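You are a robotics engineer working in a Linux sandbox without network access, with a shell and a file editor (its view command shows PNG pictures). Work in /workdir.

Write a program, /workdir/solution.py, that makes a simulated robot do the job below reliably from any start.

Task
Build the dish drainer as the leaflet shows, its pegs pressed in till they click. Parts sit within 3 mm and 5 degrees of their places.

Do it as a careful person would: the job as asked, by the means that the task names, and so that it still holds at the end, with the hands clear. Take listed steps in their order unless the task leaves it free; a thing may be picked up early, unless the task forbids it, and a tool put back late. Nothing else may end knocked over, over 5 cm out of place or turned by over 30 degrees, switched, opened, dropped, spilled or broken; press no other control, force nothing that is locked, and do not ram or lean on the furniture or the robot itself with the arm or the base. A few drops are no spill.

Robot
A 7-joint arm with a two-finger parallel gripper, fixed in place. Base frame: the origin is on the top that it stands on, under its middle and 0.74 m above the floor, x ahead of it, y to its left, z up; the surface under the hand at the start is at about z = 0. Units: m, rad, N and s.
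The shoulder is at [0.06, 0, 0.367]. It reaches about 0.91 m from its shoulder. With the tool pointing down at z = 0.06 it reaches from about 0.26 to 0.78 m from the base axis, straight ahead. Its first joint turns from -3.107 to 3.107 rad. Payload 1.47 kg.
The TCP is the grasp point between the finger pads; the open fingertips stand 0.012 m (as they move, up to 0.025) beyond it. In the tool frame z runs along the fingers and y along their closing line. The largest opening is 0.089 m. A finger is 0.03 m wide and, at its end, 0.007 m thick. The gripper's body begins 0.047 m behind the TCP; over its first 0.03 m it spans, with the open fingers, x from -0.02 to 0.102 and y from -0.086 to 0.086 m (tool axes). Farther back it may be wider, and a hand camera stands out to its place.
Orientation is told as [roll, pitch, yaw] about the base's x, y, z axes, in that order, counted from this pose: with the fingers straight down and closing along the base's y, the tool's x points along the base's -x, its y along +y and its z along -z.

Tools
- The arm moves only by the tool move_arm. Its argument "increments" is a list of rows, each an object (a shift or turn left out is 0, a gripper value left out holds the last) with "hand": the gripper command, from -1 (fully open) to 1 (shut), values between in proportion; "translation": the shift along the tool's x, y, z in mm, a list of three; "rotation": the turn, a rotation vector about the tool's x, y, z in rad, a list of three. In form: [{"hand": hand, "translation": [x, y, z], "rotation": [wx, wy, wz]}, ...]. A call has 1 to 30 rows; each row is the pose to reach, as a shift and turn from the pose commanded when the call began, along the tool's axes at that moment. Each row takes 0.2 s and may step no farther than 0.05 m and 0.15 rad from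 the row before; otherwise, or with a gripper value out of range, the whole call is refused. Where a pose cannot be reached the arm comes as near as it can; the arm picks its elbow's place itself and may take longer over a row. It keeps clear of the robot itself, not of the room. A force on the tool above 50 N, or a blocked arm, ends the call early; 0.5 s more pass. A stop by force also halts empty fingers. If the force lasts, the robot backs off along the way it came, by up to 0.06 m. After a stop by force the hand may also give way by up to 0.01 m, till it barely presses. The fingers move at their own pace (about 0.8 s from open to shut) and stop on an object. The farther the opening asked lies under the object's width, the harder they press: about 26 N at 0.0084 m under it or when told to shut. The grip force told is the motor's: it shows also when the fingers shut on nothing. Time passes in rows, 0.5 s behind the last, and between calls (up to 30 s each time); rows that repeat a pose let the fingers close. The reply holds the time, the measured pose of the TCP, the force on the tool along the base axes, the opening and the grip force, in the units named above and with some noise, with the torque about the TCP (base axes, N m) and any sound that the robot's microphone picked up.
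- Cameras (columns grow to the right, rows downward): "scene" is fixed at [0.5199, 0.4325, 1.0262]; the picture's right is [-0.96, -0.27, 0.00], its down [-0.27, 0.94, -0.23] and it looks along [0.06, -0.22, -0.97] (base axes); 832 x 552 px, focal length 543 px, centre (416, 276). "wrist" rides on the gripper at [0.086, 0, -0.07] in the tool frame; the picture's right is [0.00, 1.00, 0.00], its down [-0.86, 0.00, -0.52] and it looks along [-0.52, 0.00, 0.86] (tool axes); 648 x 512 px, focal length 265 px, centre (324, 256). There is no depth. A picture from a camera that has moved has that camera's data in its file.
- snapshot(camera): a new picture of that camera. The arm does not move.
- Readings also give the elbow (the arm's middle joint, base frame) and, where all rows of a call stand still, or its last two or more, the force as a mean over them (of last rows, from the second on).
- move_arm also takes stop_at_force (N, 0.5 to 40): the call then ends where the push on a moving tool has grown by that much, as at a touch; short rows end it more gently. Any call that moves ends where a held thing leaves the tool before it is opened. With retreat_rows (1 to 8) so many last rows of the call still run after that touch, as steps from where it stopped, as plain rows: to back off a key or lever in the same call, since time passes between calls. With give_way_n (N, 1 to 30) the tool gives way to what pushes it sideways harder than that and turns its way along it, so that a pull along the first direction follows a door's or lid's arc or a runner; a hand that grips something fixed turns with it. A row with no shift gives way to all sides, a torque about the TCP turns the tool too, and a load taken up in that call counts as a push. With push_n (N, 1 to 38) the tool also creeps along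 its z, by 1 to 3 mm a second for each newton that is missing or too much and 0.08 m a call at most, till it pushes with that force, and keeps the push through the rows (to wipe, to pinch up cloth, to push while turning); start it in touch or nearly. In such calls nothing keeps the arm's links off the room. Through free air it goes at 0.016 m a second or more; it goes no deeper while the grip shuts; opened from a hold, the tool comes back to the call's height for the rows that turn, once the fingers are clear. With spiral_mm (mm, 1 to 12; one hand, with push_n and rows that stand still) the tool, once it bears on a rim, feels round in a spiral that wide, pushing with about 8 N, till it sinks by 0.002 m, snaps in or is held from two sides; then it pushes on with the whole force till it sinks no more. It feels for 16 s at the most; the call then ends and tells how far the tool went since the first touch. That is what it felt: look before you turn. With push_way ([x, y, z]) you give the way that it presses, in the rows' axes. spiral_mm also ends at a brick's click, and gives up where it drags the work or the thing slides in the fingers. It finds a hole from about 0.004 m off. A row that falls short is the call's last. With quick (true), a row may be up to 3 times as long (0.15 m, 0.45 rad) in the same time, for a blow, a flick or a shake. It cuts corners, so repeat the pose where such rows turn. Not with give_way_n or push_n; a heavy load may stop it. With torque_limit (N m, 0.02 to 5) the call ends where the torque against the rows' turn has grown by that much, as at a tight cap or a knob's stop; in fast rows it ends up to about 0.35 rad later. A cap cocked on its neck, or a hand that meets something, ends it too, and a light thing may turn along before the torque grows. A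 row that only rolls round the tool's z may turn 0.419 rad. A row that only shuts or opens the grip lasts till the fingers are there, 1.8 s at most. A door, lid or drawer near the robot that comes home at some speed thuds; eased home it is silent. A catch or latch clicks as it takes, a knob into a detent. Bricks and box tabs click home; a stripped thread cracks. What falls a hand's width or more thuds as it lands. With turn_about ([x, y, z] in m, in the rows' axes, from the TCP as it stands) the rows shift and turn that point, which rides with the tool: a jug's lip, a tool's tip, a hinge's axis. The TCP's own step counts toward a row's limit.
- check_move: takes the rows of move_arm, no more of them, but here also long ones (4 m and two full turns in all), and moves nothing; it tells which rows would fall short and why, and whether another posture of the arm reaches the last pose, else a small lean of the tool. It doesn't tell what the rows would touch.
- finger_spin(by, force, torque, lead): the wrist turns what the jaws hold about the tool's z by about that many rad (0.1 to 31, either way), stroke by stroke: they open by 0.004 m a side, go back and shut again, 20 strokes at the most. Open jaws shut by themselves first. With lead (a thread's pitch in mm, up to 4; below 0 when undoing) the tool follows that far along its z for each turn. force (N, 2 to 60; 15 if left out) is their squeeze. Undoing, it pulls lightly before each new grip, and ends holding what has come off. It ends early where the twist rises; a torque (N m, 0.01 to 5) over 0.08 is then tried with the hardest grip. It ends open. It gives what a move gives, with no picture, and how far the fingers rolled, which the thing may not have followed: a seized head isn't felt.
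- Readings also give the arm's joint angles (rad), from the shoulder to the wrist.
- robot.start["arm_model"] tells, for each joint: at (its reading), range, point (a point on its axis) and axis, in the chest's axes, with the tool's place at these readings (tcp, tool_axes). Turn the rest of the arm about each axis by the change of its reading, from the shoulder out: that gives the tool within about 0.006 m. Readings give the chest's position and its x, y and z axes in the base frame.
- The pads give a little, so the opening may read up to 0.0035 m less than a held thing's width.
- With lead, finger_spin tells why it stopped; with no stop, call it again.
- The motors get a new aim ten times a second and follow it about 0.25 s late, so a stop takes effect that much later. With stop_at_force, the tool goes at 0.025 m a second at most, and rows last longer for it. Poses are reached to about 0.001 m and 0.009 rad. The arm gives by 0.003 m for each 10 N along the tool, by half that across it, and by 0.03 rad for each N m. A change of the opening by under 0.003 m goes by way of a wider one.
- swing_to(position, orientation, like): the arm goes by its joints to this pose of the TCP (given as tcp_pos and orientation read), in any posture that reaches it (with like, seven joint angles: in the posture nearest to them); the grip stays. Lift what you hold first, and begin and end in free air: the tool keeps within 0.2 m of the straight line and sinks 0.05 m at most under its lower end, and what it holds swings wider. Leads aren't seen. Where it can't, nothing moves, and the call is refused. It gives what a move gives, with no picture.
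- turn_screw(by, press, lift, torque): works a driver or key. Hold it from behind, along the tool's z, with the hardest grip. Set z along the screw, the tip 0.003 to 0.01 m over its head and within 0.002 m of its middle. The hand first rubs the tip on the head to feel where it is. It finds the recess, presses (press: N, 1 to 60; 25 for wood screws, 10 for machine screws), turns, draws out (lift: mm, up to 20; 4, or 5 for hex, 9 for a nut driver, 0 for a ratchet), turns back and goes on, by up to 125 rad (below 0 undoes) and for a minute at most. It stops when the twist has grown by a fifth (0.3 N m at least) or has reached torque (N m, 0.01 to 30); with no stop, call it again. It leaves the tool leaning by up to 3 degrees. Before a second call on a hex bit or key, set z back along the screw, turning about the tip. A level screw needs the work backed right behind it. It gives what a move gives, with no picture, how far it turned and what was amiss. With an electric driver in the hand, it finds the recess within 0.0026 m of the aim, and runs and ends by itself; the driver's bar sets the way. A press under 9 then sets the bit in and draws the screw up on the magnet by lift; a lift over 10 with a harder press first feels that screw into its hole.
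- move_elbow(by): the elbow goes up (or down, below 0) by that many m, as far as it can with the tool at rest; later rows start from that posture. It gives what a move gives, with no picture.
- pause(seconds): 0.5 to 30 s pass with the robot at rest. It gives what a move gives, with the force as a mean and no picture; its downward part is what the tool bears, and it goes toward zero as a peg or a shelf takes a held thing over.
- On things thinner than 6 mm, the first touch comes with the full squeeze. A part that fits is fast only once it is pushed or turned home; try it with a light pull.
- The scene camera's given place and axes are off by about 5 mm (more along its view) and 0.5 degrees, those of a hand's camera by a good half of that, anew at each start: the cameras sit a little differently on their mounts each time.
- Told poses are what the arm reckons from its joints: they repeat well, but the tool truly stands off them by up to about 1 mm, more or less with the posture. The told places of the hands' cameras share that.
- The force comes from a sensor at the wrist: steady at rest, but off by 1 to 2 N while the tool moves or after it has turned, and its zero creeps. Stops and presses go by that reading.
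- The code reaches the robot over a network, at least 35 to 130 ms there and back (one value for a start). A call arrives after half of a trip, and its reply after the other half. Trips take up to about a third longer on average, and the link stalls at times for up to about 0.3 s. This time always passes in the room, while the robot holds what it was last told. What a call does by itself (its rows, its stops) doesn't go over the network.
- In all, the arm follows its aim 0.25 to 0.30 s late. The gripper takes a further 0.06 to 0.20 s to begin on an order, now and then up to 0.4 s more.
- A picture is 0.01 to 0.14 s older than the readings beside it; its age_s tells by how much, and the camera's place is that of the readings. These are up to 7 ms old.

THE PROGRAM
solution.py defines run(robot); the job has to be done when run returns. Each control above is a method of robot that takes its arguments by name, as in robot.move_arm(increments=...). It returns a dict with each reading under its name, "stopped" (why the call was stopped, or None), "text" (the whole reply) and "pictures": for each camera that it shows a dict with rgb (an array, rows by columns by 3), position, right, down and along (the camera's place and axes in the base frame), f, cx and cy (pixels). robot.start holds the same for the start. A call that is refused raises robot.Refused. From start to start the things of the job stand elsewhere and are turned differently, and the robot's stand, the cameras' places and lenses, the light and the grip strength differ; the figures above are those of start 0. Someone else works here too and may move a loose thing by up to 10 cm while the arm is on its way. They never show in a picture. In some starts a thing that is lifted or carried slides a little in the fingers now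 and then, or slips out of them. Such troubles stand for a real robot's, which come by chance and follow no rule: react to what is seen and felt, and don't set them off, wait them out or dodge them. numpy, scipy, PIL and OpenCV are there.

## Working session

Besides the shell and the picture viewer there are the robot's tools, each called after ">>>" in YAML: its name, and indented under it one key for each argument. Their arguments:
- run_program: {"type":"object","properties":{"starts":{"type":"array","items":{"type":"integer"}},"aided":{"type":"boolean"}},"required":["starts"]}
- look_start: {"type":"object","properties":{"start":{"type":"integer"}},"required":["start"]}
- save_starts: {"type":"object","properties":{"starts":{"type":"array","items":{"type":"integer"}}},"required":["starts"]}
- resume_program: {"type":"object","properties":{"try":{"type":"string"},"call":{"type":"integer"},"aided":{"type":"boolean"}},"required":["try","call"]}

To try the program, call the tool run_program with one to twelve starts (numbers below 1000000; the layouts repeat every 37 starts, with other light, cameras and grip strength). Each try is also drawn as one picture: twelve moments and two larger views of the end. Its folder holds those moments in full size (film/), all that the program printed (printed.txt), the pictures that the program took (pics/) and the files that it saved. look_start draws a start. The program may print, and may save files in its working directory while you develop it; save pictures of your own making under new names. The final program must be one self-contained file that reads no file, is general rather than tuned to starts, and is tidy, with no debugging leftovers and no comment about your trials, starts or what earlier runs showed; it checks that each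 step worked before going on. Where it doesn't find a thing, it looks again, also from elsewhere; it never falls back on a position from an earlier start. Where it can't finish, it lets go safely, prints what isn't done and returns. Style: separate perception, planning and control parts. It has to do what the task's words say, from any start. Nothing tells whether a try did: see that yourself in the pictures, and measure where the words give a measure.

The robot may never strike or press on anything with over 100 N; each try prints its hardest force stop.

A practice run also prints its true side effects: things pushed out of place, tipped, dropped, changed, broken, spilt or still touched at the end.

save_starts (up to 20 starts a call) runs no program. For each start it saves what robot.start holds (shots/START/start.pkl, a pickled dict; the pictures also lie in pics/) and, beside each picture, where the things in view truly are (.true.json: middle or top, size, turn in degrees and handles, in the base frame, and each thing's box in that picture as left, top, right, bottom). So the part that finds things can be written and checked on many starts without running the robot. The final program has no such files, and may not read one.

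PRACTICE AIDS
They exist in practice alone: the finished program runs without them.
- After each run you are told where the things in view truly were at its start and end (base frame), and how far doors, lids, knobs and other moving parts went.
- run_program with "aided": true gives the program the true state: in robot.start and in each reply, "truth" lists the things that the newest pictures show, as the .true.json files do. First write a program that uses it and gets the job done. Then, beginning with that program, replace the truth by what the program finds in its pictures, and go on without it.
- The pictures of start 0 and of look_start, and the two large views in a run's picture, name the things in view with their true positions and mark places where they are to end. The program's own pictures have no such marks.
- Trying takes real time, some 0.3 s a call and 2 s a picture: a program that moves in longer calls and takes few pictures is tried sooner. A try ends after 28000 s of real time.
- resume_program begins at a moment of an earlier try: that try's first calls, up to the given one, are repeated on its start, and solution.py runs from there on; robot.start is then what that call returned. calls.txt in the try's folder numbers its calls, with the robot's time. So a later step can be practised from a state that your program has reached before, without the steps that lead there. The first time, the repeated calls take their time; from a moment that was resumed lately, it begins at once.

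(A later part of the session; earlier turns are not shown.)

```bash
cd /workdir; cat src/40_plan.py
```

```text
# ======================================================================================
# Planning
# ======================================================================================


def tool_pose(position, yaw, lean=0 * Z):
    """The tool turned about the vertical by yaw, then leaned by a level rotation vector."""
    return frame(position, turn(lean) @ turn(Z * yaw) @ FINGERS_DOWN)


def backed_off(pose, distance):
    return shifted(pose, -distance * pose[:3, 2])


class Kinematics:
    """The arm's joints, to tell which tool poses it reaches at ease with its elbow up."""

    ELBOW_RANGE = (0.62, 3.0)
    LIMIT_MARGIN = 0.25
    WRIST_RADIUS, WRIST_HALF_LENGTH = 48 * MM, 85 * MM

    def __init__(self, start):
        model, chest = start["arm_model"], frame(start["chest position"], np.array(start["chest axes"]).T)
        self.at = np.array(model["at"])
        self.low, self.high = np.array(model["range"]).T + np.array([[1], [-1]]) * self.LIMIT_MARGIN
        self.low[3], self.high[3] = self.ELBOW_RANGE
        self.points = apply(chest, model["point"])
        self.axes = unit(np.array(model["axis"]) @ chest[:3, :3].T)
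        self.tool = chest @ frame(model["tcp"], Rotation.from_matrix(np.array(model["tool_axes"]).T).as_matrix())
        self.shoulder = self.points[1]

    def forward(self, joints):
        rotation, origin = np.tile(np.eye(3), (len(joints), 1, 1)), np.zeros((len(joints), 3))
        points, axes = [], []
        for point, axis, angles in zip(self.points, self.axes, (joints - self.at).T):
            points.append(rotation @ point + origin)
            axes.append(rotation @ axis)
            rotation = rotation @ turn(np.outer(angles, axis))
            origin = points[-1] - rotation @ point
        return rotation @ self.tool[:3, 3] + origin, rotation @ self.tool[:3, :3], np.stack(points, 1), np.stack(axes, 1)

    def heading(self, position):
        return math.atan2(position[1] - self.shoulder[1], position[0] - self.shoulder[0])

    def yaw_and_lean(self, pose):
        """Splits a tool pose's rotation; the yaw runs over the last joint's range without a jump."""
        lean, heading = turn_between(-Z, pose[:3, 2]), self.heading(pose[:3, 3])
        level = lean.T @ pose[:3, :3] @ FINGERS_DOWN
        return heading + (math.atan2(level[1, 0], level[0, 0]) - heading) % (2 * math.pi), rotvec_of(lean)

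    def solve(self, poses, like=None):
        """Joint angles for tool poses, with the elbow up or like given ones, and whether each is reached."""
        poses = np.array(poses)
        headings = np.array([self.heading(pose[:3, 3]) for pose in poses])
        joints = np.tile([0, 0.3, 0, 1.9, 0, 0.9, math.pi], (len(poses), 1))
        joints[:, 0] = headings
        joints[:, 6] += headings - [self.yaw_and_lean(pose)[0] for pose in poses]
        if like is not None:
            joints[:] = like
        for _ in range(30):
            place, rotation, points, axes = self.forward(joints)
            error = np.hstack([poses[:, :3, 3] - place, 0.3 * rotvec_of(poses[:, :3, :3] @ rotation.transpose(0, 2, 1))])
            reached = np.linalg.norm(error, axis=1) < 0.7 * MM
            if reached.all():
                break
            slopes = np.concatenate([np.cross(axes, place[:, None] - points), 0.3 * axes], axis=2)
            eager = slopes * np.array([1, 1, 0.3, 1, 1, 1, 1])[:, None]
            change = (eager @ np.linalg.solve(slopes.transpose(0, 2, 1) @ eager + 1e-4 * np.eye(6), error[..., None]))[..., 0]
            change /= np.maximum(1, np.abs(change).max(axis=1, keepdims=True) / 0.4)
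            joints = np.clip(joints + change, self.low, self.high)
        return joints, reached

    def attains(self, poses, points):
        """Which tool poses are reached with the housing of the wrist's middle joint, a cylinder, clear of the points."""
        joints, reached = self.solve(poses)
        centres, axes = (column[:, 5] for column in self.forward(joints)[2:])
        for i in np.flatnonzero(reached & (centres[:, 2] < points[:, 2].max(initial=0) + self.WRIST_HALF_LENGTH)):
            along = (points - centres[i]) @ axes[i]
            across = np.linalg.norm(np.cross(points - centres[i], axes[i]), axis=1)
            reached[i] = not ((np.abs(along) < self.WRIST_HALF_LENGTH) & (across < self.WRIST_RADIUS)).any()
        return reached

    def swing(self, start, like, end):
        """The tool's poses while the joints go evenly from those at start to those at end."""
        joints = np.linspace(self.solve([start], like)[0][0], self.solve([end])[0][0], 40)
        return [frame(*pose) for pose in zip(*self.forward(joints)[:2])]

    def between(self, start, end, step, angle):
        """Poses from start (left out) to end, no farther apart than a step and an angle."""
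        (yaw_a, lean_a), (yaw_b, lean_b) = self.yaw_and_lean(start), self.yaw_and_lean(end)
        shift = end[:3, 3] - start[:3, 3]
        swing = abs(yaw_b - yaw_a) + np.linalg.norm(lean_b - lean_a)
        count = max(1, math.ceil(max(np.linalg.norm(shift) / step, swing / angle)))
        return [tool_pose(start[:3, 3] + s * shift, yaw_a + s * (yaw_b - yaw_a), lean_a + s * (lean_b - lean_a))
                for s in np.arange(1, count + 1) / count]

    def along(self, corners):
        return [pose for a, b in zip(corners, corners[1:]) for pose in self.between(a, b, 0.012, 0.045)]

    def within_reach(self, pose):
        """The pose, moved level towards or away from the shoulder if the arm needs that."""
        outward = unit((pose[:3, 3] - self.shoulder) * [1, 1, 0])
        options = [shifted(pose, outward * 0.01 * k) for k in sorted(range(-15, 16), key=abs)]
        return options[int(np.argmax(self.solve(options)[1]))]


class Grasp:
    """A way to hold a part: the tool's pose in the part's frame, once the pads have squared it up.

    depth is how far the fingertips pass into the part's outline; cant is the angle by which the
    pads may be askew as they close, where the arm can't reach the square pose; room and release
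    are the gaps beside the pads before and after; a grasp that skims needs the fingertips right
    down on what the part lies on.
    """

    def __init__(self, tip, approach, closing, width, depth, cost, cant=0.0, room=8 * MM, release=6 * MM, skims=False):
        axes = np.column_stack([np.cross(closing, approach), closing, approach])
        self.hold = frame(tip - approach * fingertip_reach(width), axes)
        self.entry = turned(self.hold, turn(axes[:, 0] * cant), tip - approach * depth) @ frame(Y * depth * math.tan(cant) / 2)
        self.width, self.depth, self.cost, self.cant, self.skims = width, depth, cost, cant, skims
        self.first_touch = width * math.cos(cant) + depth * math.sin(abs(cant))
        self.opening = min(FULL_OPENING, width / math.cos(cant) + depth * math.tan(abs(cant)) + 2 * room)
        self.release = min(FULL_OPENING, width + 2 * release)


def signed(*values):
    return sorted({sign * value for value in values for sign in (-1, 1)})


def rail_grasps():
    """Grasps across a rail's width from above or below, and shallow ones across its height."""
    for x, pitch, depth, cant, room, side in itertools.product(
            signed(0, 17, 34, 51), signed(0, 15, 30), (22, 16, 11), signed(0, 7, 13, 19), (8, 4), (-1, 1)):
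        approach = turn(Y * pitch * DEG) @ -Z
        tip = np.array([x, 0, 28 - depth + 12 * abs(approach[0])]) * MM
        cost = abs(x) / 40 + (22 - depth) / 8 + abs(cant) / 8 + (8 - room) / 5
        yield Grasp(tip, approach, side * Y, 22 * MM, depth * MM, cost, cant * DEG, room * MM)
    for x, cant, room, side in itertools.product(signed(0, 17, 51), signed(0, 7, 13), (8, 4), (-1, 1)):
        cost, options = 3 + abs(x) / 20 + abs(cant) / 5 + (8 - room) / 5, (cant * DEG, room * MM, 2 * MM)
        yield Grasp(np.array([x, 0, 10]) * MM, Z, side * Y, 22 * MM, 10 * MM, cost, *options)
        for way, depth in itertools.product((-1, 1), (9, 7)):
            tip = np.array([x, way * (depth - 11), 14]) * MM
            yield Grasp(tip, way * Y, side * Z, 28 * MM, depth * MM, cost - depth / 5, *options)


def fin_grasps():
    """Grasps on a fin's faces from all round its rim, and on its edges for when it lies flat."""
    rim = FIN.skin[FIN.skin[:, 0] > 0]
    cants = signed(0, 4, 8, 12, 16, 20, 23, 26, 29, 32, 36, 42, 48, 54, 58, 62)
    for y, pitch, cant, side in itertools.product(signed(0, 15, 30), signed(0, 25, 45, 65), cants, (-1, 1)):
        approach, middle = turn(X * pitch * DEG) @ -Z, np.array([0, y, 35]) * MM
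        ahead = (rim - middle) @ approach
        edge = ahead[np.abs((rim - middle) @ np.cross(X, approach)) < 4 * MM].min()
        for depth in (30, 24, 15) if abs(cant) < 5 else (24, 15):
            cost = abs(y) / 12 + (30 - depth) / 6 + abs(cant) / 5 + max(0, abs(cant) - 45) / 3
            tip = middle + approach * (edge + depth * MM)
            yield Grasp(tip, approach, side * X, 6 * MM, depth * MM, cost, cant * DEG, 5.5 * MM)
    for y, pitch, way, below, side in itertools.product(signed(0, 14), signed(0, 15, 30), (-1, 1), (-1.3, 4), (-1, 1)):
        approach = turn(Z * pitch * DEG) @ (way * X)
        across = np.cross(Z, approach) * np.sign(np.cross(Z, approach)[0] * way)
        corner = np.array([way * (3 + below), y, 30.75]) * MM
        tip = corner - 16 * MM * across if pitch else corner
        depth = (6 + below) * MM / math.cos(pitch * DEG)
        yield Grasp(tip, approach, side * Z, 77.5 * MM, depth, 2 + abs(y) / 20 + abs(pitch) / 10 - below / 8, skims=below < 0)


def round_grasps(width, holds, room, pitches=(0, 12, 22, 32, 45, 60, 75)):
    """Grasps across a round part: each hold is a height on its axis, an overshoot and a cost."""
    for (height, overshoot, cost), pitch, spin, side in itertools.product(holds, pitches, range(0, 360, 15), (-1, 1)):
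        if pitch or side > 0:
            closing = turn(Z * spin * DEG) @ Y
            approach = turn(closing * pitch * DEG) @ -Z
            tip = Z * height * MM + approach * overshoot * MM
            yield Grasp(tip, approach, side * closing, width, (overshoot + 22) * MM, cost, room=room, skims=overshoot < 6)


def peg_grasps():
    """Grasps on a peg's cap, and across its shaft to get it out of a tight spot where it lies."""
    yield from round_grasps(15.6 * MM, [(82, 22, 0), (82, 12, 0.7)], 8 * MM)
    for hold, pitches in (((72, 2.5, 1.4), (60, 75)), ((69, -2, 2), (45, 60)), ((68, -7, 2.5), (45,))):
        yield from round_grasps(15.6 * MM, [hold], 7 * MM, pitches)
    yield from round_grasps(14 * MM, [(height, 4.5, 3) for height in (8, 20, 32, 44, 56)], 3.5 * MM, (90,))
    yield from round_grasps(15.6 * MM, [(height, 4.5, 3) for height in (70, 84, 96)], 3.5 * MM, (90,))


GRASPS = {RAIL: list(rail_grasps()), FIN: list(fin_grasps()), PEG: list(peg_grasps()),
          POT: list(round_grasps(58 * MM, [(74, 22, 0), (82, 18, 0.4), (58, 18, 0.6), (58, 10, 1.2)], 12 * MM))}


def gap(boxes, pose, points, far=0.03):
    """The least distance of the points from boxes at a pose, up to far."""
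    local = apply(inverse(pose), points)
    local = local[((local > boxes[:, 0].min(axis=0) - far) & (local < boxes[:, 1].max(axis=0) + far)).all(axis=1)]
    return min(far, box_distance(boxes, local).min()) if len(local) else far


@functools.lru_cache(maxsize=200)
def hand_shape(opening):
    """The boxes of the fingers, those of the rest of the hand, and the corners of them all."""
    fingers, body = np.array(finger_boxes(opening)), np.array(HOUSING + WRIST)
    return fingers, body, box_corners([*fingers, *body])


def hand_gap(pose, opening, points, far):
    fingers, body, _ = hand_shape(opening)
    return min(gap(fingers, pose, points, far), gap(body, pose, points, far + 2 * MM) - 2 * MM)


def hand_bottom(pose, opening):
    return (hand_shape(opening)[2] @ pose[2, :3]).min() + pose[2, 3]


def lean_cost(upward):
    """What it costs to lean the tool, from the upward part of its z."""
    return (math.acos(np.clip(-upward, -1, 1)) / (22 * DEG)) ** 1.5


def tipping_path(fin, grasp, tool):
    """Tool poses that bring the lower pad to a lying fin's near edge and swing that up round the far one."""
    square = fin.pose @ grasp.hold
    upward, inward = tool[:3, 1] * np.sign(tool[2, 1]), square[:3, 2]
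    normal = square[:3, 1] * np.sign(square[:3, 1] @ upward)
    edge = apply(square, Z * (fingertip_reach(grasp.width) - grasp.depth)) - normal * grasp.width / 2
    length = ((fin.skin() - edge) @ inward).max() - 8 * MM
    touch = upward * ((edge - tool[:3, 3]) @ upward + grasp.opening / 2)
    angles = np.arange(0, abs(grasp.cant), 3 * DEG)
    shifts = [touch + length * (inward * (1 - math.cos(a)) + normal * math.sin(a)) for a in angles]
    off_middle = (edge + length * inward - tool[:3, 3]) @ upward
    return [shifted(tool, shift) for shift in shifts if shift @ upward < off_middle + 3 * MM and normal[2] > 0.3]


class Plan:
    """A part, the grasp to take it with, and the seat and turn in which to leave it."""

    def __init__(self, part, grasp, seat, goal):
        self.part, self.grasp, self.seat, self.goal = part, grasp, seat, goal


class Drag:
    """A part, and the tool's poses while the shut fingertips press on it and draw it along."""

    def __init__(self, part, poses):
        self.part, self.poses = part, poses


class Planner:
    """Chooses grasps and paths that the arm reaches and that touch nothing."""

    HOVER = 18 * MM
    TRAVEL_GAP = 14 * MM
    CARRY_GAP = 25 * MM
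    # Room under a carried part: as much as it can slide down between the pads and still be held.
    SLIDE_ROOM = {RAIL: 25 * MM, FIN: 33 * MM, POT: 40 * MM, PEG: 25 * MM}
    WORK_GAP = 2 * MM
    LEAST_DOWNWARD = 0.2

    def __init__(self, kinematics, scene):
        self.kinematics, self.scene = kinematics, scene
        self.shunned = []

    def strain(self, pose):
        """What a tool pose costs: for its lean, for the last joint's turn from its middle, and for
        reaching behind the board, where the leaflet leans."""
        spin = abs(self.kinematics.yaw_and_lean(pose)[0] - self.kinematics.heading(pose[:3, 3]) - math.pi)
        corners = apply(inverse(self.scene.base.pose) @ pose, hand_shape(FULL_OPENING / 2)[2])
        behind = max(0, (-0.135 - 0.7 * corners[:, 2] - corners[:, 1]).max())
        return lean_cost(pose[2, 2]) + 0.1 * spin + 2 * max(0, spin - 2.2) + behind / 0.008

    def workable(self, options, points, floor, own=None, batch=40):
        """Of (cost, tool pose, grasp, opening) options, yields the clear and reachable ones, cheapest first."""
        options = [(cost, pose, grasp, opening) for cost, pose, grasp, opening in options
                   if min(hand_bottom(pose, grasp.width), hand_bottom(pose, opening)) > floor + 0.8 * MM]
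        options.sort(key=lambda option: option[0])
        for first in range(0, len(options), batch):
            clear = []
            for cost, pose, grasp, opening in options[first:first + batch]:
                hover = backed_off(pose, grasp.depth + self.HOVER)
                room = hand_gap(pose, opening, points, 0.012)
                if room > self.WORK_GAP and hand_gap(hover, opening, points, 0.012) > self.WORK_GAP \
                        and (own is None or gap(np.array(HOUSING), pose, own, 0.01) > 6 * MM):
                    clear.append((cost + (0.012 - room) / 0.008, pose, grasp, [pose, hover, shifted(pose, 0.035 * Z)]))
            if clear:
                poses = [pose for option in clear for pose in option[3]]
                reached = self.kinematics.attains(poses, points).reshape(-1, 3).all(axis=1)
                yield from (option[:3] for option in sorted(itertools.compress(clear, reached), key=lambda option: option[0]))

    def near(self, place, part):
        points = self.scene.obstacles(part)
        return points[np.linalg.norm(points - place, axis=1) < 0.38]

    def takings(self, part, grasps):
        """Of (cost, grasp) pairs, yields the workable ways to take a part.

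        Pads that are far askew may push the part away, so they aren't used at the rim of the arm's reach.
        """
        most_askew = 40 * DEG if np.linalg.norm(part.middle[:2]) > 0.85 else math.pi
        options = []
        for cost, grasp in grasps:
            tool = part.pose @ grasp.entry
            if -tool[2, 2] > self.LEAST_DOWNWARD and abs(grasp.cant) < most_askew:
                shun = sum(1.5 for other in self.shunned if np.abs(other - tool).max() < 0.02)
                options.append((cost + self.strain(tool) + shun, tool, grasp, grasp.opening))
        floor = min(self.scene.level, part.skin()[:, 2].min())
        return self.workable(options, self.near(part.middle, part), floor, part.skin())

    def can_take(self, plan):
        return any(self.takings(plan.part, [(0, plan.grasp)]))

    def goals(self, shape, seat):
        """The poses, all alike to look at, in which a part can sit in a seat."""
        spins = range(0, 360, 360 // shape.symmetry if shape.symmetry != ROUND else 15)
        return np.array([self.scene.seat_pose(seat) @ frame(rotation=turn(Z * spin * DEG)) for spin in spins])

    def leavings(self, tools, grasp, points):
        """Of tool poses that seat a part, yields the workable ones."""
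        options = [(self.strain(tool), tool, grasp, grasp.release) for tool in tools if -tool[2, 2] > self.LEAST_DOWNWARD]
        return self.workable(options, points, self.scene.level - 1 * MM)

    def new_goal(self, plan, hold):
        """The best turn in which to seat a part that has come to lie otherwise in the hand."""
        goals = self.goals(plan.part.shape, plan.seat)
        for _, tool, _ in self.leavings(goals @ hold, plan.grasp, self.near(goals[0, :3, 3], plan.part)):
            return tool @ inverse(hold)
        raise Trouble(f"the {plan.part.shape.name} can't be seated as it lies in the fingers")

    def pick_and_place(self, part, seat):
        """The cheapest plan to take a part to a seat with one grasp, or None."""
        if part.shape.symmetry == ROUND:
            axis = part.pose[:3, 2]
            facing = turn(Z * math.atan2(axis[1], axis[0])) if axis[2] < 0.998 else np.eye(3)
            part.pose = nearest_twin(part.shape, part.pose, frame(rotation=turn_between(Z, axis) @ facing))
        goals = self.goals(part.shape, seat)
        upward = {grasp: (goals[:, 2, :3] @ grasp.hold[:3, 2]).min() for grasp in GRASPS[part.shape]}
        grasps = [(grasp.cost + lean_cost(up), grasp) for grasp, up in upward.items() if -up > self.LEAST_DOWNWARD]
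        there, found = self.near(goals[0, :3, 3], part), []
        for cost, _, grasp in itertools.islice(self.takings(part, grasps), 150):
            if found and (len(found) > 5 or cost > min(option[0] for option in found)):
                break
            for more, tool, _ in itertools.islice(self.leavings(goals @ grasp.hold, grasp, there), 1):
                found.append((cost + more - lean_cost(upward[grasp]), Plan(part, grasp, seat, tool @ inverse(grasp.hold))))
        return min(found, key=lambda option: option[0])[1] if found else None

    def is_free(self, pose, part):
        """Whether no other loose part lies where this one is to go."""
        placed = Body(part.shape, pose)
        loose = [other for shape in STEPS for other in self.scene.loose_parts(shape) if other is not part]
        return all(placed.distance(other.skin()).min() > 1 * MM for other in loose)

    def place_to_put_back(self, part, grasp, hold, origin):
        """Where a held part came from, or else an empty holder that the hand gets to; None if there is none."""
        for pose in [origin] + [holder.pose for holder in self.scene.holders if holder.shape is HOLDERS.get(part.shape)]:
            options = [(0, pose @ hold, grasp, grasp.release)]
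            if self.is_free(pose, part) and any(self.workable(options, self.near(pose[:3, 3], part), self.scene.table)):
                return pose
        return None

    def way_to_open_ground(self, part, spacing=10 * MM):
        """The shortest chain of level shifts that slides a part to where there is room round it and it is in easy reach."""
        points, raised = self.near(part.middle, part), shifted(part.pose, 5 * MM * Z)
        points = points[points[:, 2] > part.skin()[:, 2].min() + 4 * MM]
        tightest = min(4 * MM, max(0.5 * MM, gap(part.shape.boxes, raised, points) - 3 * MM))
        queue, seen = [(0, [(0, 0)])], set()
        while queue and queue[0][0] < 30:
            length, way = heapq.heappop(queue)
            if way[-1] in seen:
                continue
            seen.add(way[-1])
            shifts = np.column_stack([way, np.zeros(len(way))]) * spacing
            room = gap(part.shape.boxes, shifted(raised, shifts[-1]), points)
            place = part.middle + shifts[-1]
            if room > 26 * MM and 0.3 < np.linalg.norm(place[:2]) < 0.75 and self.scene.over_board(place):
                return shifts
            for x, y in itertools.product((-1, 0, 1), repeat=2) if room > tightest else ():
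                heapq.heappush(queue, (length + math.hypot(x, y), way + [(way[-1][0] + x, way[-1][1] + y)]))
        return []

    def way_along_axis(self, peg):
        """A lying peg would roll if drawn sideways, so it goes lengthwise, whichever way less stands round it."""
        points, level = self.near(peg.middle, peg), unit(peg.pose[:3, 2] * [1, 1, 0])
        points = points[points[:, 2] > peg.middle[2] - 3 * MM]
        ways = [np.outer(np.arange(5) * 10 * MM * sign, level) for sign in (-1, 1)]
        ways = [way for way in ways if self.scene.over_board(peg.middle + way[-1])]
        return min(ways, key=lambda way: (Body(PEG, shifted(peg.pose, way[-1])).distance(points) < 8 * MM).sum(), default=[])

    def drag(self, part):
        """A way to draw a rail, or a lying fin or peg, a stretch towards open ground by pressing on its top, or None."""
        shifts = []
        if part.shape is RAIL or part.shape is FIN and abs(part.pose[2, 0]) > 0.75:
            shifts = self.way_to_open_ground(part)[:8]
        elif part.shape is PEG and abs(part.pose[2, 2]) < 0.3:
            shifts = self.way_along_axis(part)
        if len(shifts) < 2:
            return None
        skin, points, options = part.skin(), self.near(part.middle, part), []
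        outward = unit((part.middle - self.kinematics.shoulder) * [1, 1, 0])
        offsets = {RAIL: [], FIN: [-0.02 * outward], PEG: [step * part.pose[:3, 2] for step in signed(0.015, 0.03)]}[part.shape]
        for offset, yaw, lean in itertools.product([0 * Z] + offsets, range(90, 271, 30), range(-10, 61, 10)):
            spot = part.middle + offset
            spot[2] = skin[np.linalg.norm((skin - spot)[:, :2], axis=1) < 12 * MM, 2].max()
            tool = backed_off(tool_pose(spot, yaw * DEG, np.cross(outward, Z) * lean * DEG), fingertip_reach(0))
            tool = shifted(tool, (spot[2] - hand_bottom(tool, 0)) * Z)
            options.append((self.strain(tool) + np.linalg.norm(offset) / 0.02, [shifted(tool, shift) for shift in shifts]))
        for _, poses in sorted(options, key=lambda option: option[0]):
            hovers = [shifted(pose, 0.03 * Z) for pose in (poses[0], poses[-1])]
            clear = all(hand_gap(pose, 0, points, 0.01) > self.WORK_GAP for pose in poses)
            if clear and self.kinematics.attains(poses + hovers, points).all():
                return Drag(part, poses)
        return None

    def next_plan(self, shape):
        """Takes the handiest loose part to the open seat farthest from it, or else to a stopover, or else drags it."""
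        scene = self.scene
        parts = sorted(scene.loose_parts(shape), key=lambda part: np.linalg.norm(part.middle - scene.base.middle))
        for part in parts:
            seats = sorted(scene.open_seats(shape), key=lambda seat: -np.linalg.norm(scene.seat_pose(seat)[:3, 3] - part.middle))
            seats += itertools.takewhile(lambda stop: not scene.sits_in(part, stop, 12 * MM, 12 * DEG), scene.stopovers(shape))
            for tried, seat in enumerate(seat for seat in seats if self.is_free(scene.seat_pose(seat), part)):
                if tried == 1 and not any(self.takings(part, [(grasp.cost, grasp) for grasp in GRASPS[shape]])):
                    break
                plan = self.pick_and_place(part, seat)
                if plan:
                    return plan
        for plan in filter(None, map(self.drag, parts)):
            return plan
        raise Trouble(f"no loose {shape.name} can be taken" if parts else f"a {shape.name} can't be found")

    @staticmethod
    def _clearance_test(room, wanted, *ends):
        """Tells whether there is room enough at a pose; near the given ends of a path, no more is asked than there is at them."""
        ends = [(pose[:3, 3], room(pose) - 1.5 * MM) for pose in ends]
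        return lambda pose: room(pose) > min([wanted] + [at_end + wanted * np.linalg.norm((pose[:3, 3] - end)[:2]) / 0.09
                                                         for end, at_end in ends])

    def swing_route(self, start, joints, goal, opening):
        """The lowest two poses over start and goal between which the empty hand can swing by the joints."""
        kinematics, points = self.kinematics, self.scene.obstacles()

        def room(pose):
            return min(hand_gap(pose, opening, points, 0.02), hand_bottom(pose, opening) - self.scene.level)

        clear = self._clearance_test(room, self.TRAVEL_GAP, start, goal)
        for height in np.arange(max(start[2, 3], goal[2, 3]), 0.42, 0.012):
            first, last = (kinematics.within_reach(shifted(pose, (height - pose[2, 3]) * Z)) for pose in (start, goal))
            if all(map(clear, kinematics.along([start, first]) + kinematics.along([last, goal]))):
                path = kinematics.swing(first, joints, last)
                if all(map(clear, path)) and kinematics.solve(path[::3] + [last])[1].all():
                    return first, last
        raise Trouble("no clear path for the hand")

    def carry_route(self, start, goal, opening, part, hold):
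        """Poses from over start to over goal. They keep the part low, yet with room for it to slide down in the
        fingers wherever the arm can rise that far."""
        points, grip = self.scene.obstacles(part), inverse(hold)

        def room(pose):
            sagged = shifted(pose @ grip, (self.CARRY_GAP - self.SLIDE_ROOM[part.shape]) * Z)
            lowest = min(apply(sagged, part.shape.skin)[:, 2].min(), hand_bottom(pose, opening))
            return min(hand_gap(pose, opening, points, 0.03), gap(part.shape.boxes, sagged, points), lowest - self.scene.level)

        midway = tool_pose((*self.scene.base.middle[:2], goal[2, 3]), math.pi)
        demands = [(self.CARRY_GAP,), (self.CARRY_GAP, start, goal), (self.TRAVEL_GAP, start, goal)]
        for corners, demand in itertools.product(([start, goal], [start, midway, goal]), demands):
            clear = self._clearance_test(room, *demand)
            track = [start] + self.kinematics.along(corners)
            needs = np.array([next((lift for lift in np.arange(0, 0.3, 0.004) if clear(shifted(pose, lift * Z))), 0.3)
                              for pose in track])
            apart = np.abs(np.arange(len(track))[:, None] - np.arange(len(track)))
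            lifts = (needs - 0.008 * np.maximum(apart - 1, 0)).max(axis=1)
            poses = [shifted(pose, lift * Z) for pose, lift in zip(track, lifts)]
            if self.kinematics.solve(poses[1:])[1].all():
                return poses[:-1:2] + poses[-1:]
        raise Trouble(f"no clear path for the {part.shape.name}")
```

```bash
cd /workdir; cat src/60_control.py src/80_job.py
```

```text
# ======================================================================================
# Control
# ======================================================================================


class Trouble(Exception):
    """A step didn't go as planned; the robot has to look afresh before it goes on."""


class Arm:
    """Moves the tool through poses in the base frame, and watches for stops and lost parts.

    pose is where the tool is measured to be; aim is where it was last told to be.
    """

    def __init__(self, robot, kinematics):
        self.robot, self.kinematics = robot, kinematics
        self.reply = robot.start
        self.aim = self.pose
        self.command = self.sent = -1.0
        self.part = self.grasp = self.hold = None
        self.clicked = False

    @property
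    def pose(self):
        return frame(self.reply["tcp_pos"], Rotation.from_euler("xyz", self.reply["orientation"]).as_matrix() @ FINGERS_DOWN)

    @property
    def lag(self):
        return np.linalg.norm(self.pose[:3, 3] - self.aim[:3, 3])

    @property
    def opening(self):
        return self.reply["width"]

    @property
    def widest(self):
        """The opening that the fingers have or are on their way to."""
        return max(self.opening, (1 - self.command) / 2 * FULL_OPENING)

    @property
    def orders_pending(self):
        return self.command != self.sent

    def _call(self, tool, **arguments):
        try:
            self.reply = tool(**arguments)
        except self.robot.Refused as refusal:
            raise Trouble(f"a move was refused: {refusal}") from None
        self.clicked |= any(line.startswith("heard") and ("snap" in line or "click" in line)
                            for line in self.reply["text"].splitlines())

    def _rows(self, poses):
        back = inverse(self.aim)
        return [{"hand": self.command, "translation": ((back @ pose)[:3, 3] / MM).tolist(),
                 "rotation": rotvec_of((back @ pose)[:3, :3]).tolist()} for pose in poses]

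    def _send(self, poses, **options):
        """Goes through these poses in one call; tells whether it got to their end.

        A call ends early when the held part shifts; if the pads still have it, the rest follows in another.
        """
        self._call(self.robot.move_arm, increments=self._rows(poses), **options)
        self.sent, text = self.command, self.reply["text"]
        done = not self.reply["stopped"] and "out of reach" not in text
        shifted_in_hand = "left the tool" in text
        if shifted_in_hand:
            self._call(self.robot.move_arm, increments=self._rows([self.aim] * 2))
        if "on the row's line" in text:
            way = unit(poses[-1][:3, 3] - self.aim[:3, 3])
            self.aim = shifted(self.aim, way * (way @ (self.pose[:3, 3] - self.aim[:3, 3])))
            self.aim = self.aim if self.lag < 2.5 * MM else self.pose
        else:
            self.aim = poses[-1] if done and "push_n" not in options else self.pose
        if self.part:
            self.part.pose = self.pose @ inverse(self.hold)
            if self.opening < self.grasp.width - min(3.5 * MM, self.grasp.width / 3):
                name, self.part = self.part.shape.name, None
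                raise Trouble(f"the {name} slipped out of the fingers")
            if shifted_in_hand:
                nearest = np.argmin([np.abs(pose - self.aim).max() for pose in poses])
                return self._send(poses[nearest:], **options)
        return done

    def note_grip(self):
        self.hold = inverse(self.part.pose) @ self.pose

    def set_opening(self, opening):
        self.command = float(np.clip(1 - 2 * opening / FULL_OPENING, -1, 1))

    def renew_squeeze(self):
        """Fingers that closed further on a part hold it less hard; a new order with the next move tightens them again."""
        self.set_opening(1.8 * MM)

    def follow(self, poses):
        """Goes through free air along poses that lie one row apart."""
        for first in range(0, len(poses), 30):
            batch = poses[first:first + 30]
            if self._send(batch) and self.lag > 1.2 * MM:
                self._send(batch[-1:])
            if self.reply["stopped"] or np.linalg.norm(self.pose[:3, 3] - batch[-1][:3, 3]) > 7 * MM:
                raise Trouble("the arm fell short of its aim")

    def line(self, start, end, step=0.04):
        return self.kinematics.between(start, end, step, 0.13)

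    def move(self, pose, step=0.04):
        self.follow(self.line(self.aim, pose, step))

    def settle(self, pose):
        """Goes a short way, and takes out what the first move leaves over."""
        self.move(pose, step=0.01)
        miss = (pose[:3, 3] - self.pose[:3, 3]) * [1, 1, 0]
        if np.linalg.norm(miss) > 0.7 * MM:
            self.move(shifted(self.aim, miss))

    def feel_along(self, poses, force, slack=3 * MM):
        """Goes slowly, as far as the tool can without pushing harder; tells whether it went all the way."""
        done = all(self._send(poses[first:first + 30], stop_at_force=force) for first in range(0, len(poses), 30))
        return done and self.lag < slack

    def feel(self, shift, force, slack=3 * MM):
        return self.feel_along(self.kinematics.between(self.aim, shifted(self.aim, shift), 0.005, 0.03), force, slack)

    def relax(self):
        """Stops pushing or pulling on whatever holds the tool back."""
        self._send([self.pose])

    def feel_round(self, force, radius):
        """Bears down and feels round in a spiral for the way in."""
        self._send([self.aim] * 8, push_n=force, push_way=(-self.aim[2, :3]).tolist(), spiral_mm=radius / MM)

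    def draw_along(self, poses, force):
        """Goes through poses while bearing down."""
        self._send(poses[:1] * 2 + poses + poses[-1:] * 2, push_n=force, push_way=(-self.aim[2, :3]).tolist())

    def close(self, part, grasp, hold, opening=0.0):
        self.set_opening(opening)
        self._send([self.aim])
        if not grasp.width - 3 * MM < self.opening < max(grasp.width, grasp.first_touch) + 3.5 * MM:
            raise Trouble(f"the fingers didn't close on the {part.shape.name}")
        self.part, self.grasp, self.hold = part, grasp, hold

    def open(self, opening):
        self.part = None
        self.set_opening(opening)
        self._send([self.aim])

    def swing(self, pose):
        """Goes to a pose in free air by the joints, which puts the elbow up."""
        joints = self.kinematics.solve([pose])[0][0]
        orientation = Rotation.from_matrix(pose[:3, :3] @ FINGERS_DOWN).as_euler("xyz")
        self._call(self.robot.swing_to, position=pose[:3, 3].tolist(), orientation=orientation.tolist(), like=joints.tolist())
        self.aim = pose
        if self.reply["stopped"] or np.linalg.norm(self.pose[:3, 3] - pose[:3, 3]) > 7 * MM:
            self.aim = self.pose
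            raise Trouble("the arm was stopped on its way")

    def look(self, mount):
        """A picture of the wrist camera, taken once the tool is at rest."""
        if self.lag > 1.2 * MM:
            self._send([self.aim])
        picture = self.robot.snapshot(camera="wrist")["pictures"]["wrist"]
        return View(picture, self.pose, self.opening, mount)


class Observer:
    """Takes the camera to where it sees the work, and keeps the scene up to date."""

    SAFE_HEIGHT = 0.38
    FIRST_LOOKS = [(0.58, 0.05), (0.45, 0.25), (0.45, -0.2), (0.42, 0.0), (0.68, 0.2), (0.66, -0.2)]
    # Viewpoints: the tool's offset from the base in m, its yaw, and its lean about x and y in degrees.
    SURVEY = [((0.22, 0.02, 0.19), 180, (0, -14)), ((0.21, 0.03, 0.17), 90, (0, -8)), ((0.0, -0.01, 0.17), 90, (-26, 0)),
              ((-0.17, 0.02, 0.22), 90, (0, 0)), ((-0.19, 0.03, 0.22), 180, (0, 0)), ((-0.17, 0.11, 0.22), 270, (0, 0)),
              ((0.02, 0.05, 0.17), 270, (26, 0)), ((0.02, 0.0, 0.18), 180, (0, 0))]
    WIDER_SURVEY = [((0.2, 0.14, 0.2), 180, (0, -10)), ((0.18, 0.16, 0.2), 270, (0, -6)), ((-0.03, 0.2, 0.2), 180, (0, 0)),
                    ((-0.22, 0.22, 0.22), 200, (0, 0)), ((-0.2, -0.06, 0.3), 160, (0, 0)), ((0.18, -0.05, 0.28), 120, (0, -8))]
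    INSPECTION = [((-0.04, 0.06, 0.17), 270, (0, 0)), ((0.06, 0.02, 0.17), 180, (0, 0)), ((0.05, 0.0, 0.17), 90, (0, 0))]

    def __init__(self, arm, scene, planner):
        self.arm, self.scene, self.planner = arm, scene, planner
        self.calibrated = False

    def look(self):
        return self.arm.look(self.scene.mount)

    def go_to(self, goal):
        """Takes the empty hand to a pose."""
        arm = self.arm
        over_start, over_goal = self.planner.swing_route(arm.aim, arm.reply["joint angles"], goal, arm.widest)
        if np.abs(over_start - arm.aim).max() > 2 * MM or arm.orders_pending:
            arm.move(over_start)
        arm.swing(over_goal)
        if np.abs(over_goal - goal).max() > 2 * MM:
            arm.move(goal)

    def look_from(self, viewpoints):
        views = []
        self.arm.set_opening(FULL_OPENING)
        for offset, yaw, lean in viewpoints:
            pose = tool_pose(self.scene.base.middle + offset, yaw * DEG, np.array([*lean, 0]) * DEG)
            self.go_to(self.planner.kinematics.within_reach(pose))
            views.append(self.look())
        return views

    def find_base(self):
        """Looks down from high above till the base shows."""
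        arm, within_reach = self.arm, self.planner.kinematics.within_reach
        arm.move(shifted(arm.aim, max(0, self.SAFE_HEIGHT - arm.aim[2, 3]) * Z))
        for place in self.FIRST_LOOKS:
            arm.swing(within_reach(tool_pose((*place, self.SAFE_HEIGHT - 0.04), math.pi)))
            view = self.look()
            self.scene.base = self.scene.search_base([view])
            if self.scene.base:
                return view
        raise Trouble("the base can't be found")

    def follow_board(self, views, held=None):
        if not self.scene.follow_board(views, held):
            raise Trouble("the base can't be made out")

    def survey(self):
        """Finds the base and all parts, with more pictures from further out if some are missing."""
        scene = self.scene
        if self.calibrated:
            views = self.look_from(self.SURVEY)
            self.follow_board(views)
        else:
            views = [self.find_base()] + self.look_from(self.SURVEY)
            self.calibrated = scene.calibrate(views)
            if not self.calibrated:
                raise Trouble("the base can't be measured")
        scene.find_parts(views, scene.recheck(views, Scene.CLEAR))
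        if any(map(scene.missing, STEPS)):
            scene.find_parts(views + self.look_from(self.WIDER_SURVEY), least=Scene.LIKELY)
        scene.note_holders()

    def inspect(self):
        views = self.look_from(self.INSPECTION)
        self.follow_board(views)
        self.scene.recheck(views, Scene.LIKELY)

    def check_seated(self, part, seat):
        """Looks at a part that was just let go, from beside it."""
        arm, scene = self.arm, self.scene
        aside = arm.aim[:3, 1] * [0.05, 0.05, 0] * np.sign(arm.aim[0, 1] + arm.aim[1, 1])
        self.go_to(self.planner.kinematics.within_reach(shifted(arm.aim, aside + 0.015 * Z)))
        views = [self.look()]
        self.follow_board(views)
        if not scene.confirm(part, views, freedom((0.7, 0.7, 2.5), 1.2)) or not scene.sits_in(part, seat):
            raise Trouble(f"the {part.shape.name} doesn't look seated")

    def check_before_taking(self, part):
        if not self.scene.confirm(part, [self.look()], freedom((2, 2, 0.7), (0.7, 0.7, 1.5))):
            raise Trouble(f"the {part.shape.name} is not where it was")

    def check_grip(self):
        """Finds how the held part has slid or swung between the pads; gives the view that showed it."""
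        arm, scene, view = self.arm, self.scene, self.look()
        refit_held(arm.part, view, scene.others(arm.part), scene.random)
        arm.note_grip()
        return view

    def check_over_seat(self):
        self.follow_board([self.check_grip()], self.arm.part)


class Handler:
    """Takes a part, carries it and puts it in."""

    LIFT = 28 * MM

    def __init__(self, arm, scene, planner, observer):
        self.arm, self.scene, self.planner, self.observer = arm, scene, planner, observer
        self.origin = None

    def line_up(self, plan):
        """Hovers over the part and looks at it from there; tells whether the plan still holds."""
        self.arm.set_opening(plan.grasp.opening)
        self.observer.go_to(backed_off(plan.part.pose @ plan.grasp.entry, plan.grasp.depth + Planner.HOVER))
        self.observer.check_before_taking(plan.part)
        return self.planner.can_take(plan)

    def reach_in(self, part, grasp):
        """Brings the open fingers round the part; where they meet the ground, leaves them room to close."""
        arm, target = self.arm, part.pose @ grasp.entry
        arm.move(backed_off(target, grasp.depth + 6 * MM), step=0.01)
        free = arm.feel(target[:3, 3] - arm.pose[:3, 3], 8)
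        if np.linalg.norm(target[:3, 3] - arm.pose[:3, 3]) > 3.5 * MM:
            raise Trouble(f"the fingers were held up on their way to the {part.shape.name}")
        sinking = (fingertip_reach(grasp.width) - fingertip_reach(grasp.opening)) * -target[2, 2]
        if grasp.skims and free:
            arm.feel(-(sinking + 3.5 * MM) * Z, 4)
        if grasp.skims or not free:
            arm.move(shifted(arm.aim, (sinking + 0.5 * MM) * Z))

    def tip_up(self, fin, grasp):
        """Raises the near edge of a lying fin on the lower finger, till the pads can square it up."""
        poses = tipping_path(fin, grasp, self.arm.aim)
        if poses and not self.arm.feel_along(poses, 6):
            raise Trouble("the fin can't be tipped up")

    def ease_out(self, fin, grasp, hold):
        """Askew pads would wedge a fin in its slot, so they pinch lightly and shut as it comes free; tells whether it did.

        Once free, the fin swings out as the pads square it up. The hand draws back by as much, which keeps it over the comb.
        """
        arm, eased, freed = self.arm, 9 * MM, 24 * MM
        swing = ((arm.pose @ inverse(hold))[:3, 3] - fin.pose[:3, 3]) * [1, 1, 0]
        arm.close(fin, grasp, hold, max(grasp.first_touch - 3.2 * MM, grasp.width + 0.5 * MM))
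        free = shifted(arm.aim, freed * Z)
        if not arm.feel(eased * Z, 8, slack=eased):
            return False
        arm.set_opening(0)
        poses = arm.line(arm.aim, free, 0.005) + arm.line(free, shifted(free, (self.LIFT - freed) * Z - 1.2 * swing), 0.005)
        lifted = arm.feel_along(poses, 14) or arm.opening < grasp.width + 1 * MM
        arm.renew_squeeze()
        return lifted

    def take(self, part, grasp):
        """Grips the part and lifts it clear."""
        arm, target = self.arm, part.pose @ grasp.entry
        self.origin = part.pose
        self.planner.shunned.append(target)
        self.reach_in(part, grasp)
        off = inverse(target) @ arm.pose
        hold = grasp.hold @ frame(off[:3, 3] * [1, 0, 1], turn(rotvec_of(off[:3, :3]) * Y))
        askew = part.shape is FIN and abs(grasp.cant) > 6 * DEG
        if askew and part.pose[2, 2] > 0.99:
            lifted = self.ease_out(part, grasp, hold)
        else:
            if askew:
                self.tip_up(part, grasp)
            arm.close(part, grasp, hold)
            lifted = arm.feel(self.LIFT * Z, 12)
        if not lifted:
            arm.relax()
            arm.open(grasp.opening)
            raise Trouble(f"the {part.shape.name} is stuck")
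        self.planner.shunned.pop()

    def carry(self, pose):
        """Takes the held part to a pose."""
        arm, tool = self.arm, pose @ self.arm.hold
        route = self.planner.carry_route(arm.aim, tool, arm.opening, arm.part, arm.hold)
        arm.follow(arm.line(arm.aim, route[0], 0.02) + route[1:] + arm.line(route[-1], tool, 0.02))

    def drag(self, plan):
        """Presses on a part with the shut fingertips and draws it along."""
        arm, before = self.arm, plan.part.middle
        arm.set_opening(0)
        self.observer.go_to(shifted(plan.poses[0], 0.03 * Z))
        self.observer.check_before_taking(plan.part)
        arm.settle(shifted(plan.poses[0], plan.part.middle - before + 0.012 * Z))
        if arm.feel(-0.02 * Z, 3):
            raise Trouble(f"the fingertips didn't meet the {plan.part.shape.name}")
        arm.draw_along([shifted(arm.aim, pose[:3, 3] - plan.poses[0][:3, 3]) for pose in plan.poses], 4)
        arm.move(shifted(arm.aim, 0.03 * Z), step=0.015)
        plan.part.pose = shifted(plan.part.pose, (arm.pose[:3, 3] - plan.poses[0][:3, 3]) * [1, 1, 0])

    def over_seat(self, plan, height):
        return shifted(nearest_twin(plan.part.shape, self.scene.seat_pose(plan.seat), plan.goal), height * Z)

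    def height(self, plan):
        return plan.part.pose[2, 3] - self.over_seat(plan, 0)[2, 3]

    def push(self, plan, beyond, force):
        """Pushes the held part down. The arm gives sideways under load, which must not tilt a peg."""
        miss = (self.over_seat(plan, 0) @ self.arm.hold - self.arm.pose)[:3, 3] * [1, 1, 0]
        upright = np.clip(1.4 * miss, -2.5 * MM, 2.5 * MM) if plan.part.shape is PEG else 0
        self.arm.feel(upright - (self.height(plan) + beyond) * Z, force)

    def hover(self, plan):
        """Takes the held part over its seat. One that has swung in the fingers is raised clear and lined up anew."""
        for _ in range(3):
            above = self.over_seat(plan, plan.seat.entry + Planner.SLIDE_ROOM[plan.part.shape])
            self.carry(above)
            self.observer.check_over_seat()
            if misfit(plan.part, above)[1] < 12 * DEG:
                return
            self.arm.feel(self.LIFT * Z, 12)
            self.observer.check_grip()
            plan.goal = self.planner.new_goal(plan, self.arm.hold)
        raise Trouble(f"the {plan.part.shape.name} keeps swinging in the fingers")

    def insert(self, plan, search):
        """Lines the held part up over its seat and feels it in; tells whether it went in."""
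        arm, entry = self.arm, plan.seat.entry
        self.hover(plan)
        arm.settle(self.over_seat(plan, max(self.height(plan), entry + 4 * MM)) @ arm.hold)
        arm.clicked = False
        if self.height(plan) > 1.5 * MM:
            arm.feel(-(self.height(plan) + 1 * MM) * Z, 8)
        if self.height(plan) > 1.5 * MM:
            self.push(plan, 1 * MM, 13)
        if search and abs(self.height(plan) - entry) < 5 * MM:
            arm.feel_round(10, 3.5 * MM)
        if self.height(plan) > entry - 5 * MM:
            return False
        if plan.part.shape is POT:  # It may have swung aside on the ring instead of sinking in.
            self.observer.check_grip()
            return self.scene.sits_in(plan.part, plan.seat, 8 * MM, 10 * DEG)
        if plan.part.shape is PEG and not arm.clicked:
            self.push(plan, 5 * MM, 20)
        return True

    def put_in(self, plan):
        for attempt in range(4):
            if self.insert(plan, search=attempt > 0):
                return
            self.arm.feel((plan.seat.entry + 8 * MM) * Z, 20)
        raise Trouble(f"the {plan.part.shape.name} doesn't go in")

    def set_down(self, pose):
        """Lowers the held part to a pose, till it touches."""
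        self.carry(shifted(pose, 0.028 * Z))
        self.arm.feel(-0.032 * Z, 4)

    def let_go(self):
        arm, grasp = self.arm, self.arm.grasp
        if arm.reply["ft_force"][2] > 4:
            arm.move(shifted(arm.pose, 0.5 * MM * Z))
        arm.open(grasp.release)
        arm.move(backed_off(arm.aim, grasp.depth + Planner.HOVER), step=0.015)

    def press_home(self, peg, seat):
        """Presses on a peg's cap with the shut fingertips till it clicks."""
        arm = self.arm
        top = apply(self.scene.seat_pose(seat), Z * (PEG.bounds[0, 1, 2] + fingertip_reach(0)))
        touch = tool_pose(top, math.pi)
        arm.set_opening(0)
        self.observer.go_to(shifted(touch, 0.03 * Z))
        arm.settle(shifted(touch, 0.014 * Z))
        arm.feel(-0.024 * Z, 24)
        arm.move(shifted(touch, 0.04 * Z), step=0.02)
        peg.pose = self.scene.seat_pose(seat)

    def carry_out(self, plan):
        """Takes the part to its seat or stopover and lets it go there."""
        self.take(plan.part, plan.grasp)
        if plan.seat.entry:
            self.put_in(plan)
        else:
            self.set_down(self.over_seat(plan, 0))
        self.let_go()
        plan.part.pose = self.over_seat(plan, 0)
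        if plan.part.shape is PEG and plan.seat in SEATS and not self.arm.clicked:
            self.press_home(plan.part, plan.seat)

    def put_back(self):
        """Sets the held part down where it came from, or failing that where it is."""
        arm = self.arm
        place = self.planner.place_to_put_back(arm.part, arm.grasp, arm.hold, self.origin)
        with contextlib.suppress(Trouble):
            if place is not None:
                return self.set_down(place)
        if arm.part:
            arm.feel(-max(arm.part.skin()[:, 2].min() - self.scene.table, MM) * Z, 4)

    def back_away(self):
        """Puts a held part back and draws the open hand clear."""
        arm = self.arm
        if arm.part:
            self.put_back()
        arm.open(min(FULL_OPENING, max(arm.opening + 10 * MM, arm.grasp.release if arm.grasp else 0)))
        arm.feel(-0.045 * arm.aim[:3, 2], 20)


class Builder:
    """Goes through the steps of the leaflet, and looks afresh whenever something goes amiss."""

    PATIENCE = 12

    def __init__(self, robot):
        kinematics = Kinematics(robot.start)
        self.arm, self.scene = Arm(robot, kinematics), Scene()
        self.planner = Planner(kinematics, self.scene)
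        self.observer = Observer(self.arm, self.scene, self.planner)
        self.handler = Handler(self.arm, self.scene, self.planner, self.observer)

    def left_to_do(self):
        """How many of each part are not yet seated, in the leaflet's order. Rails that bear fins are in place."""
        left = {shape: len(self.scene.open_seats(shape)) for shape in STEPS} if self.scene.base else dict(STEPS)
        if left[FIN] < STEPS[FIN]:
            left[RAIL] = 0
        return {shape: count for shape, count in left.items() if count}

    def seat_one(self, shape):
        """Seats one more part, or takes it a stage nearer to that."""
        scene = self.scene
        if shape is PEG:
            for peg, seat in itertools.product(scene.loose_parts(PEG), scene.open_seats(PEG)):
                if scene.sits_in(peg, seat, 9 * MM):
                    self.handler.press_home(peg, seat)
                    return self.observer.check_seated(peg, seat)
        for _ in range(3):
            plan = self.planner.next_plan(shape)
            if isinstance(plan, Drag):
                self.handler.drag(plan)
                return self.observer.survey()
            if self.handler.line_up(plan):
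                break
        else:
            raise Trouble(f"no grip on the {shape.name} stays within reach")
        self.handler.carry_out(plan)
        if plan.seat in SEATS:
            self.observer.check_seated(plan.part, plan.seat)
        else:
            self.observer.survey()

    def build(self):
        """Works till the drainer stands and has been looked over, or till it makes no more headway."""
        fewest, idle, surveyed = math.inf, 0, False
        while idle < self.PATIENCE:
            try:
                if not surveyed:
                    self.observer.survey()
                    surveyed = True
                if self.left_to_do():
                    self.seat_one(next(iter(self.left_to_do())))
                if not self.left_to_do():
                    self.observer.inspect()
                    if not self.left_to_do():
                        return
                    surveyed = False
            except Trouble as trouble:
                print(f"Looking again: {trouble}.")
                surveyed = False
                with contextlib.suppress(Trouble):
                    self.handler.back_away()
            left = sum(self.left_to_do().values())
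            fewest, idle = min(fewest, left), 0 if left < fewest else idle + 1


def run(robot):
    builder = Builder(robot)
    builder.build()
    left = builder.left_to_do()
    if left:
        print("Not done, still to be seated: " + ", ".join(f"{count} x {shape.name}" for shape, count in left.items()) + ".")
    else:
        print("The drainer is built.")
```

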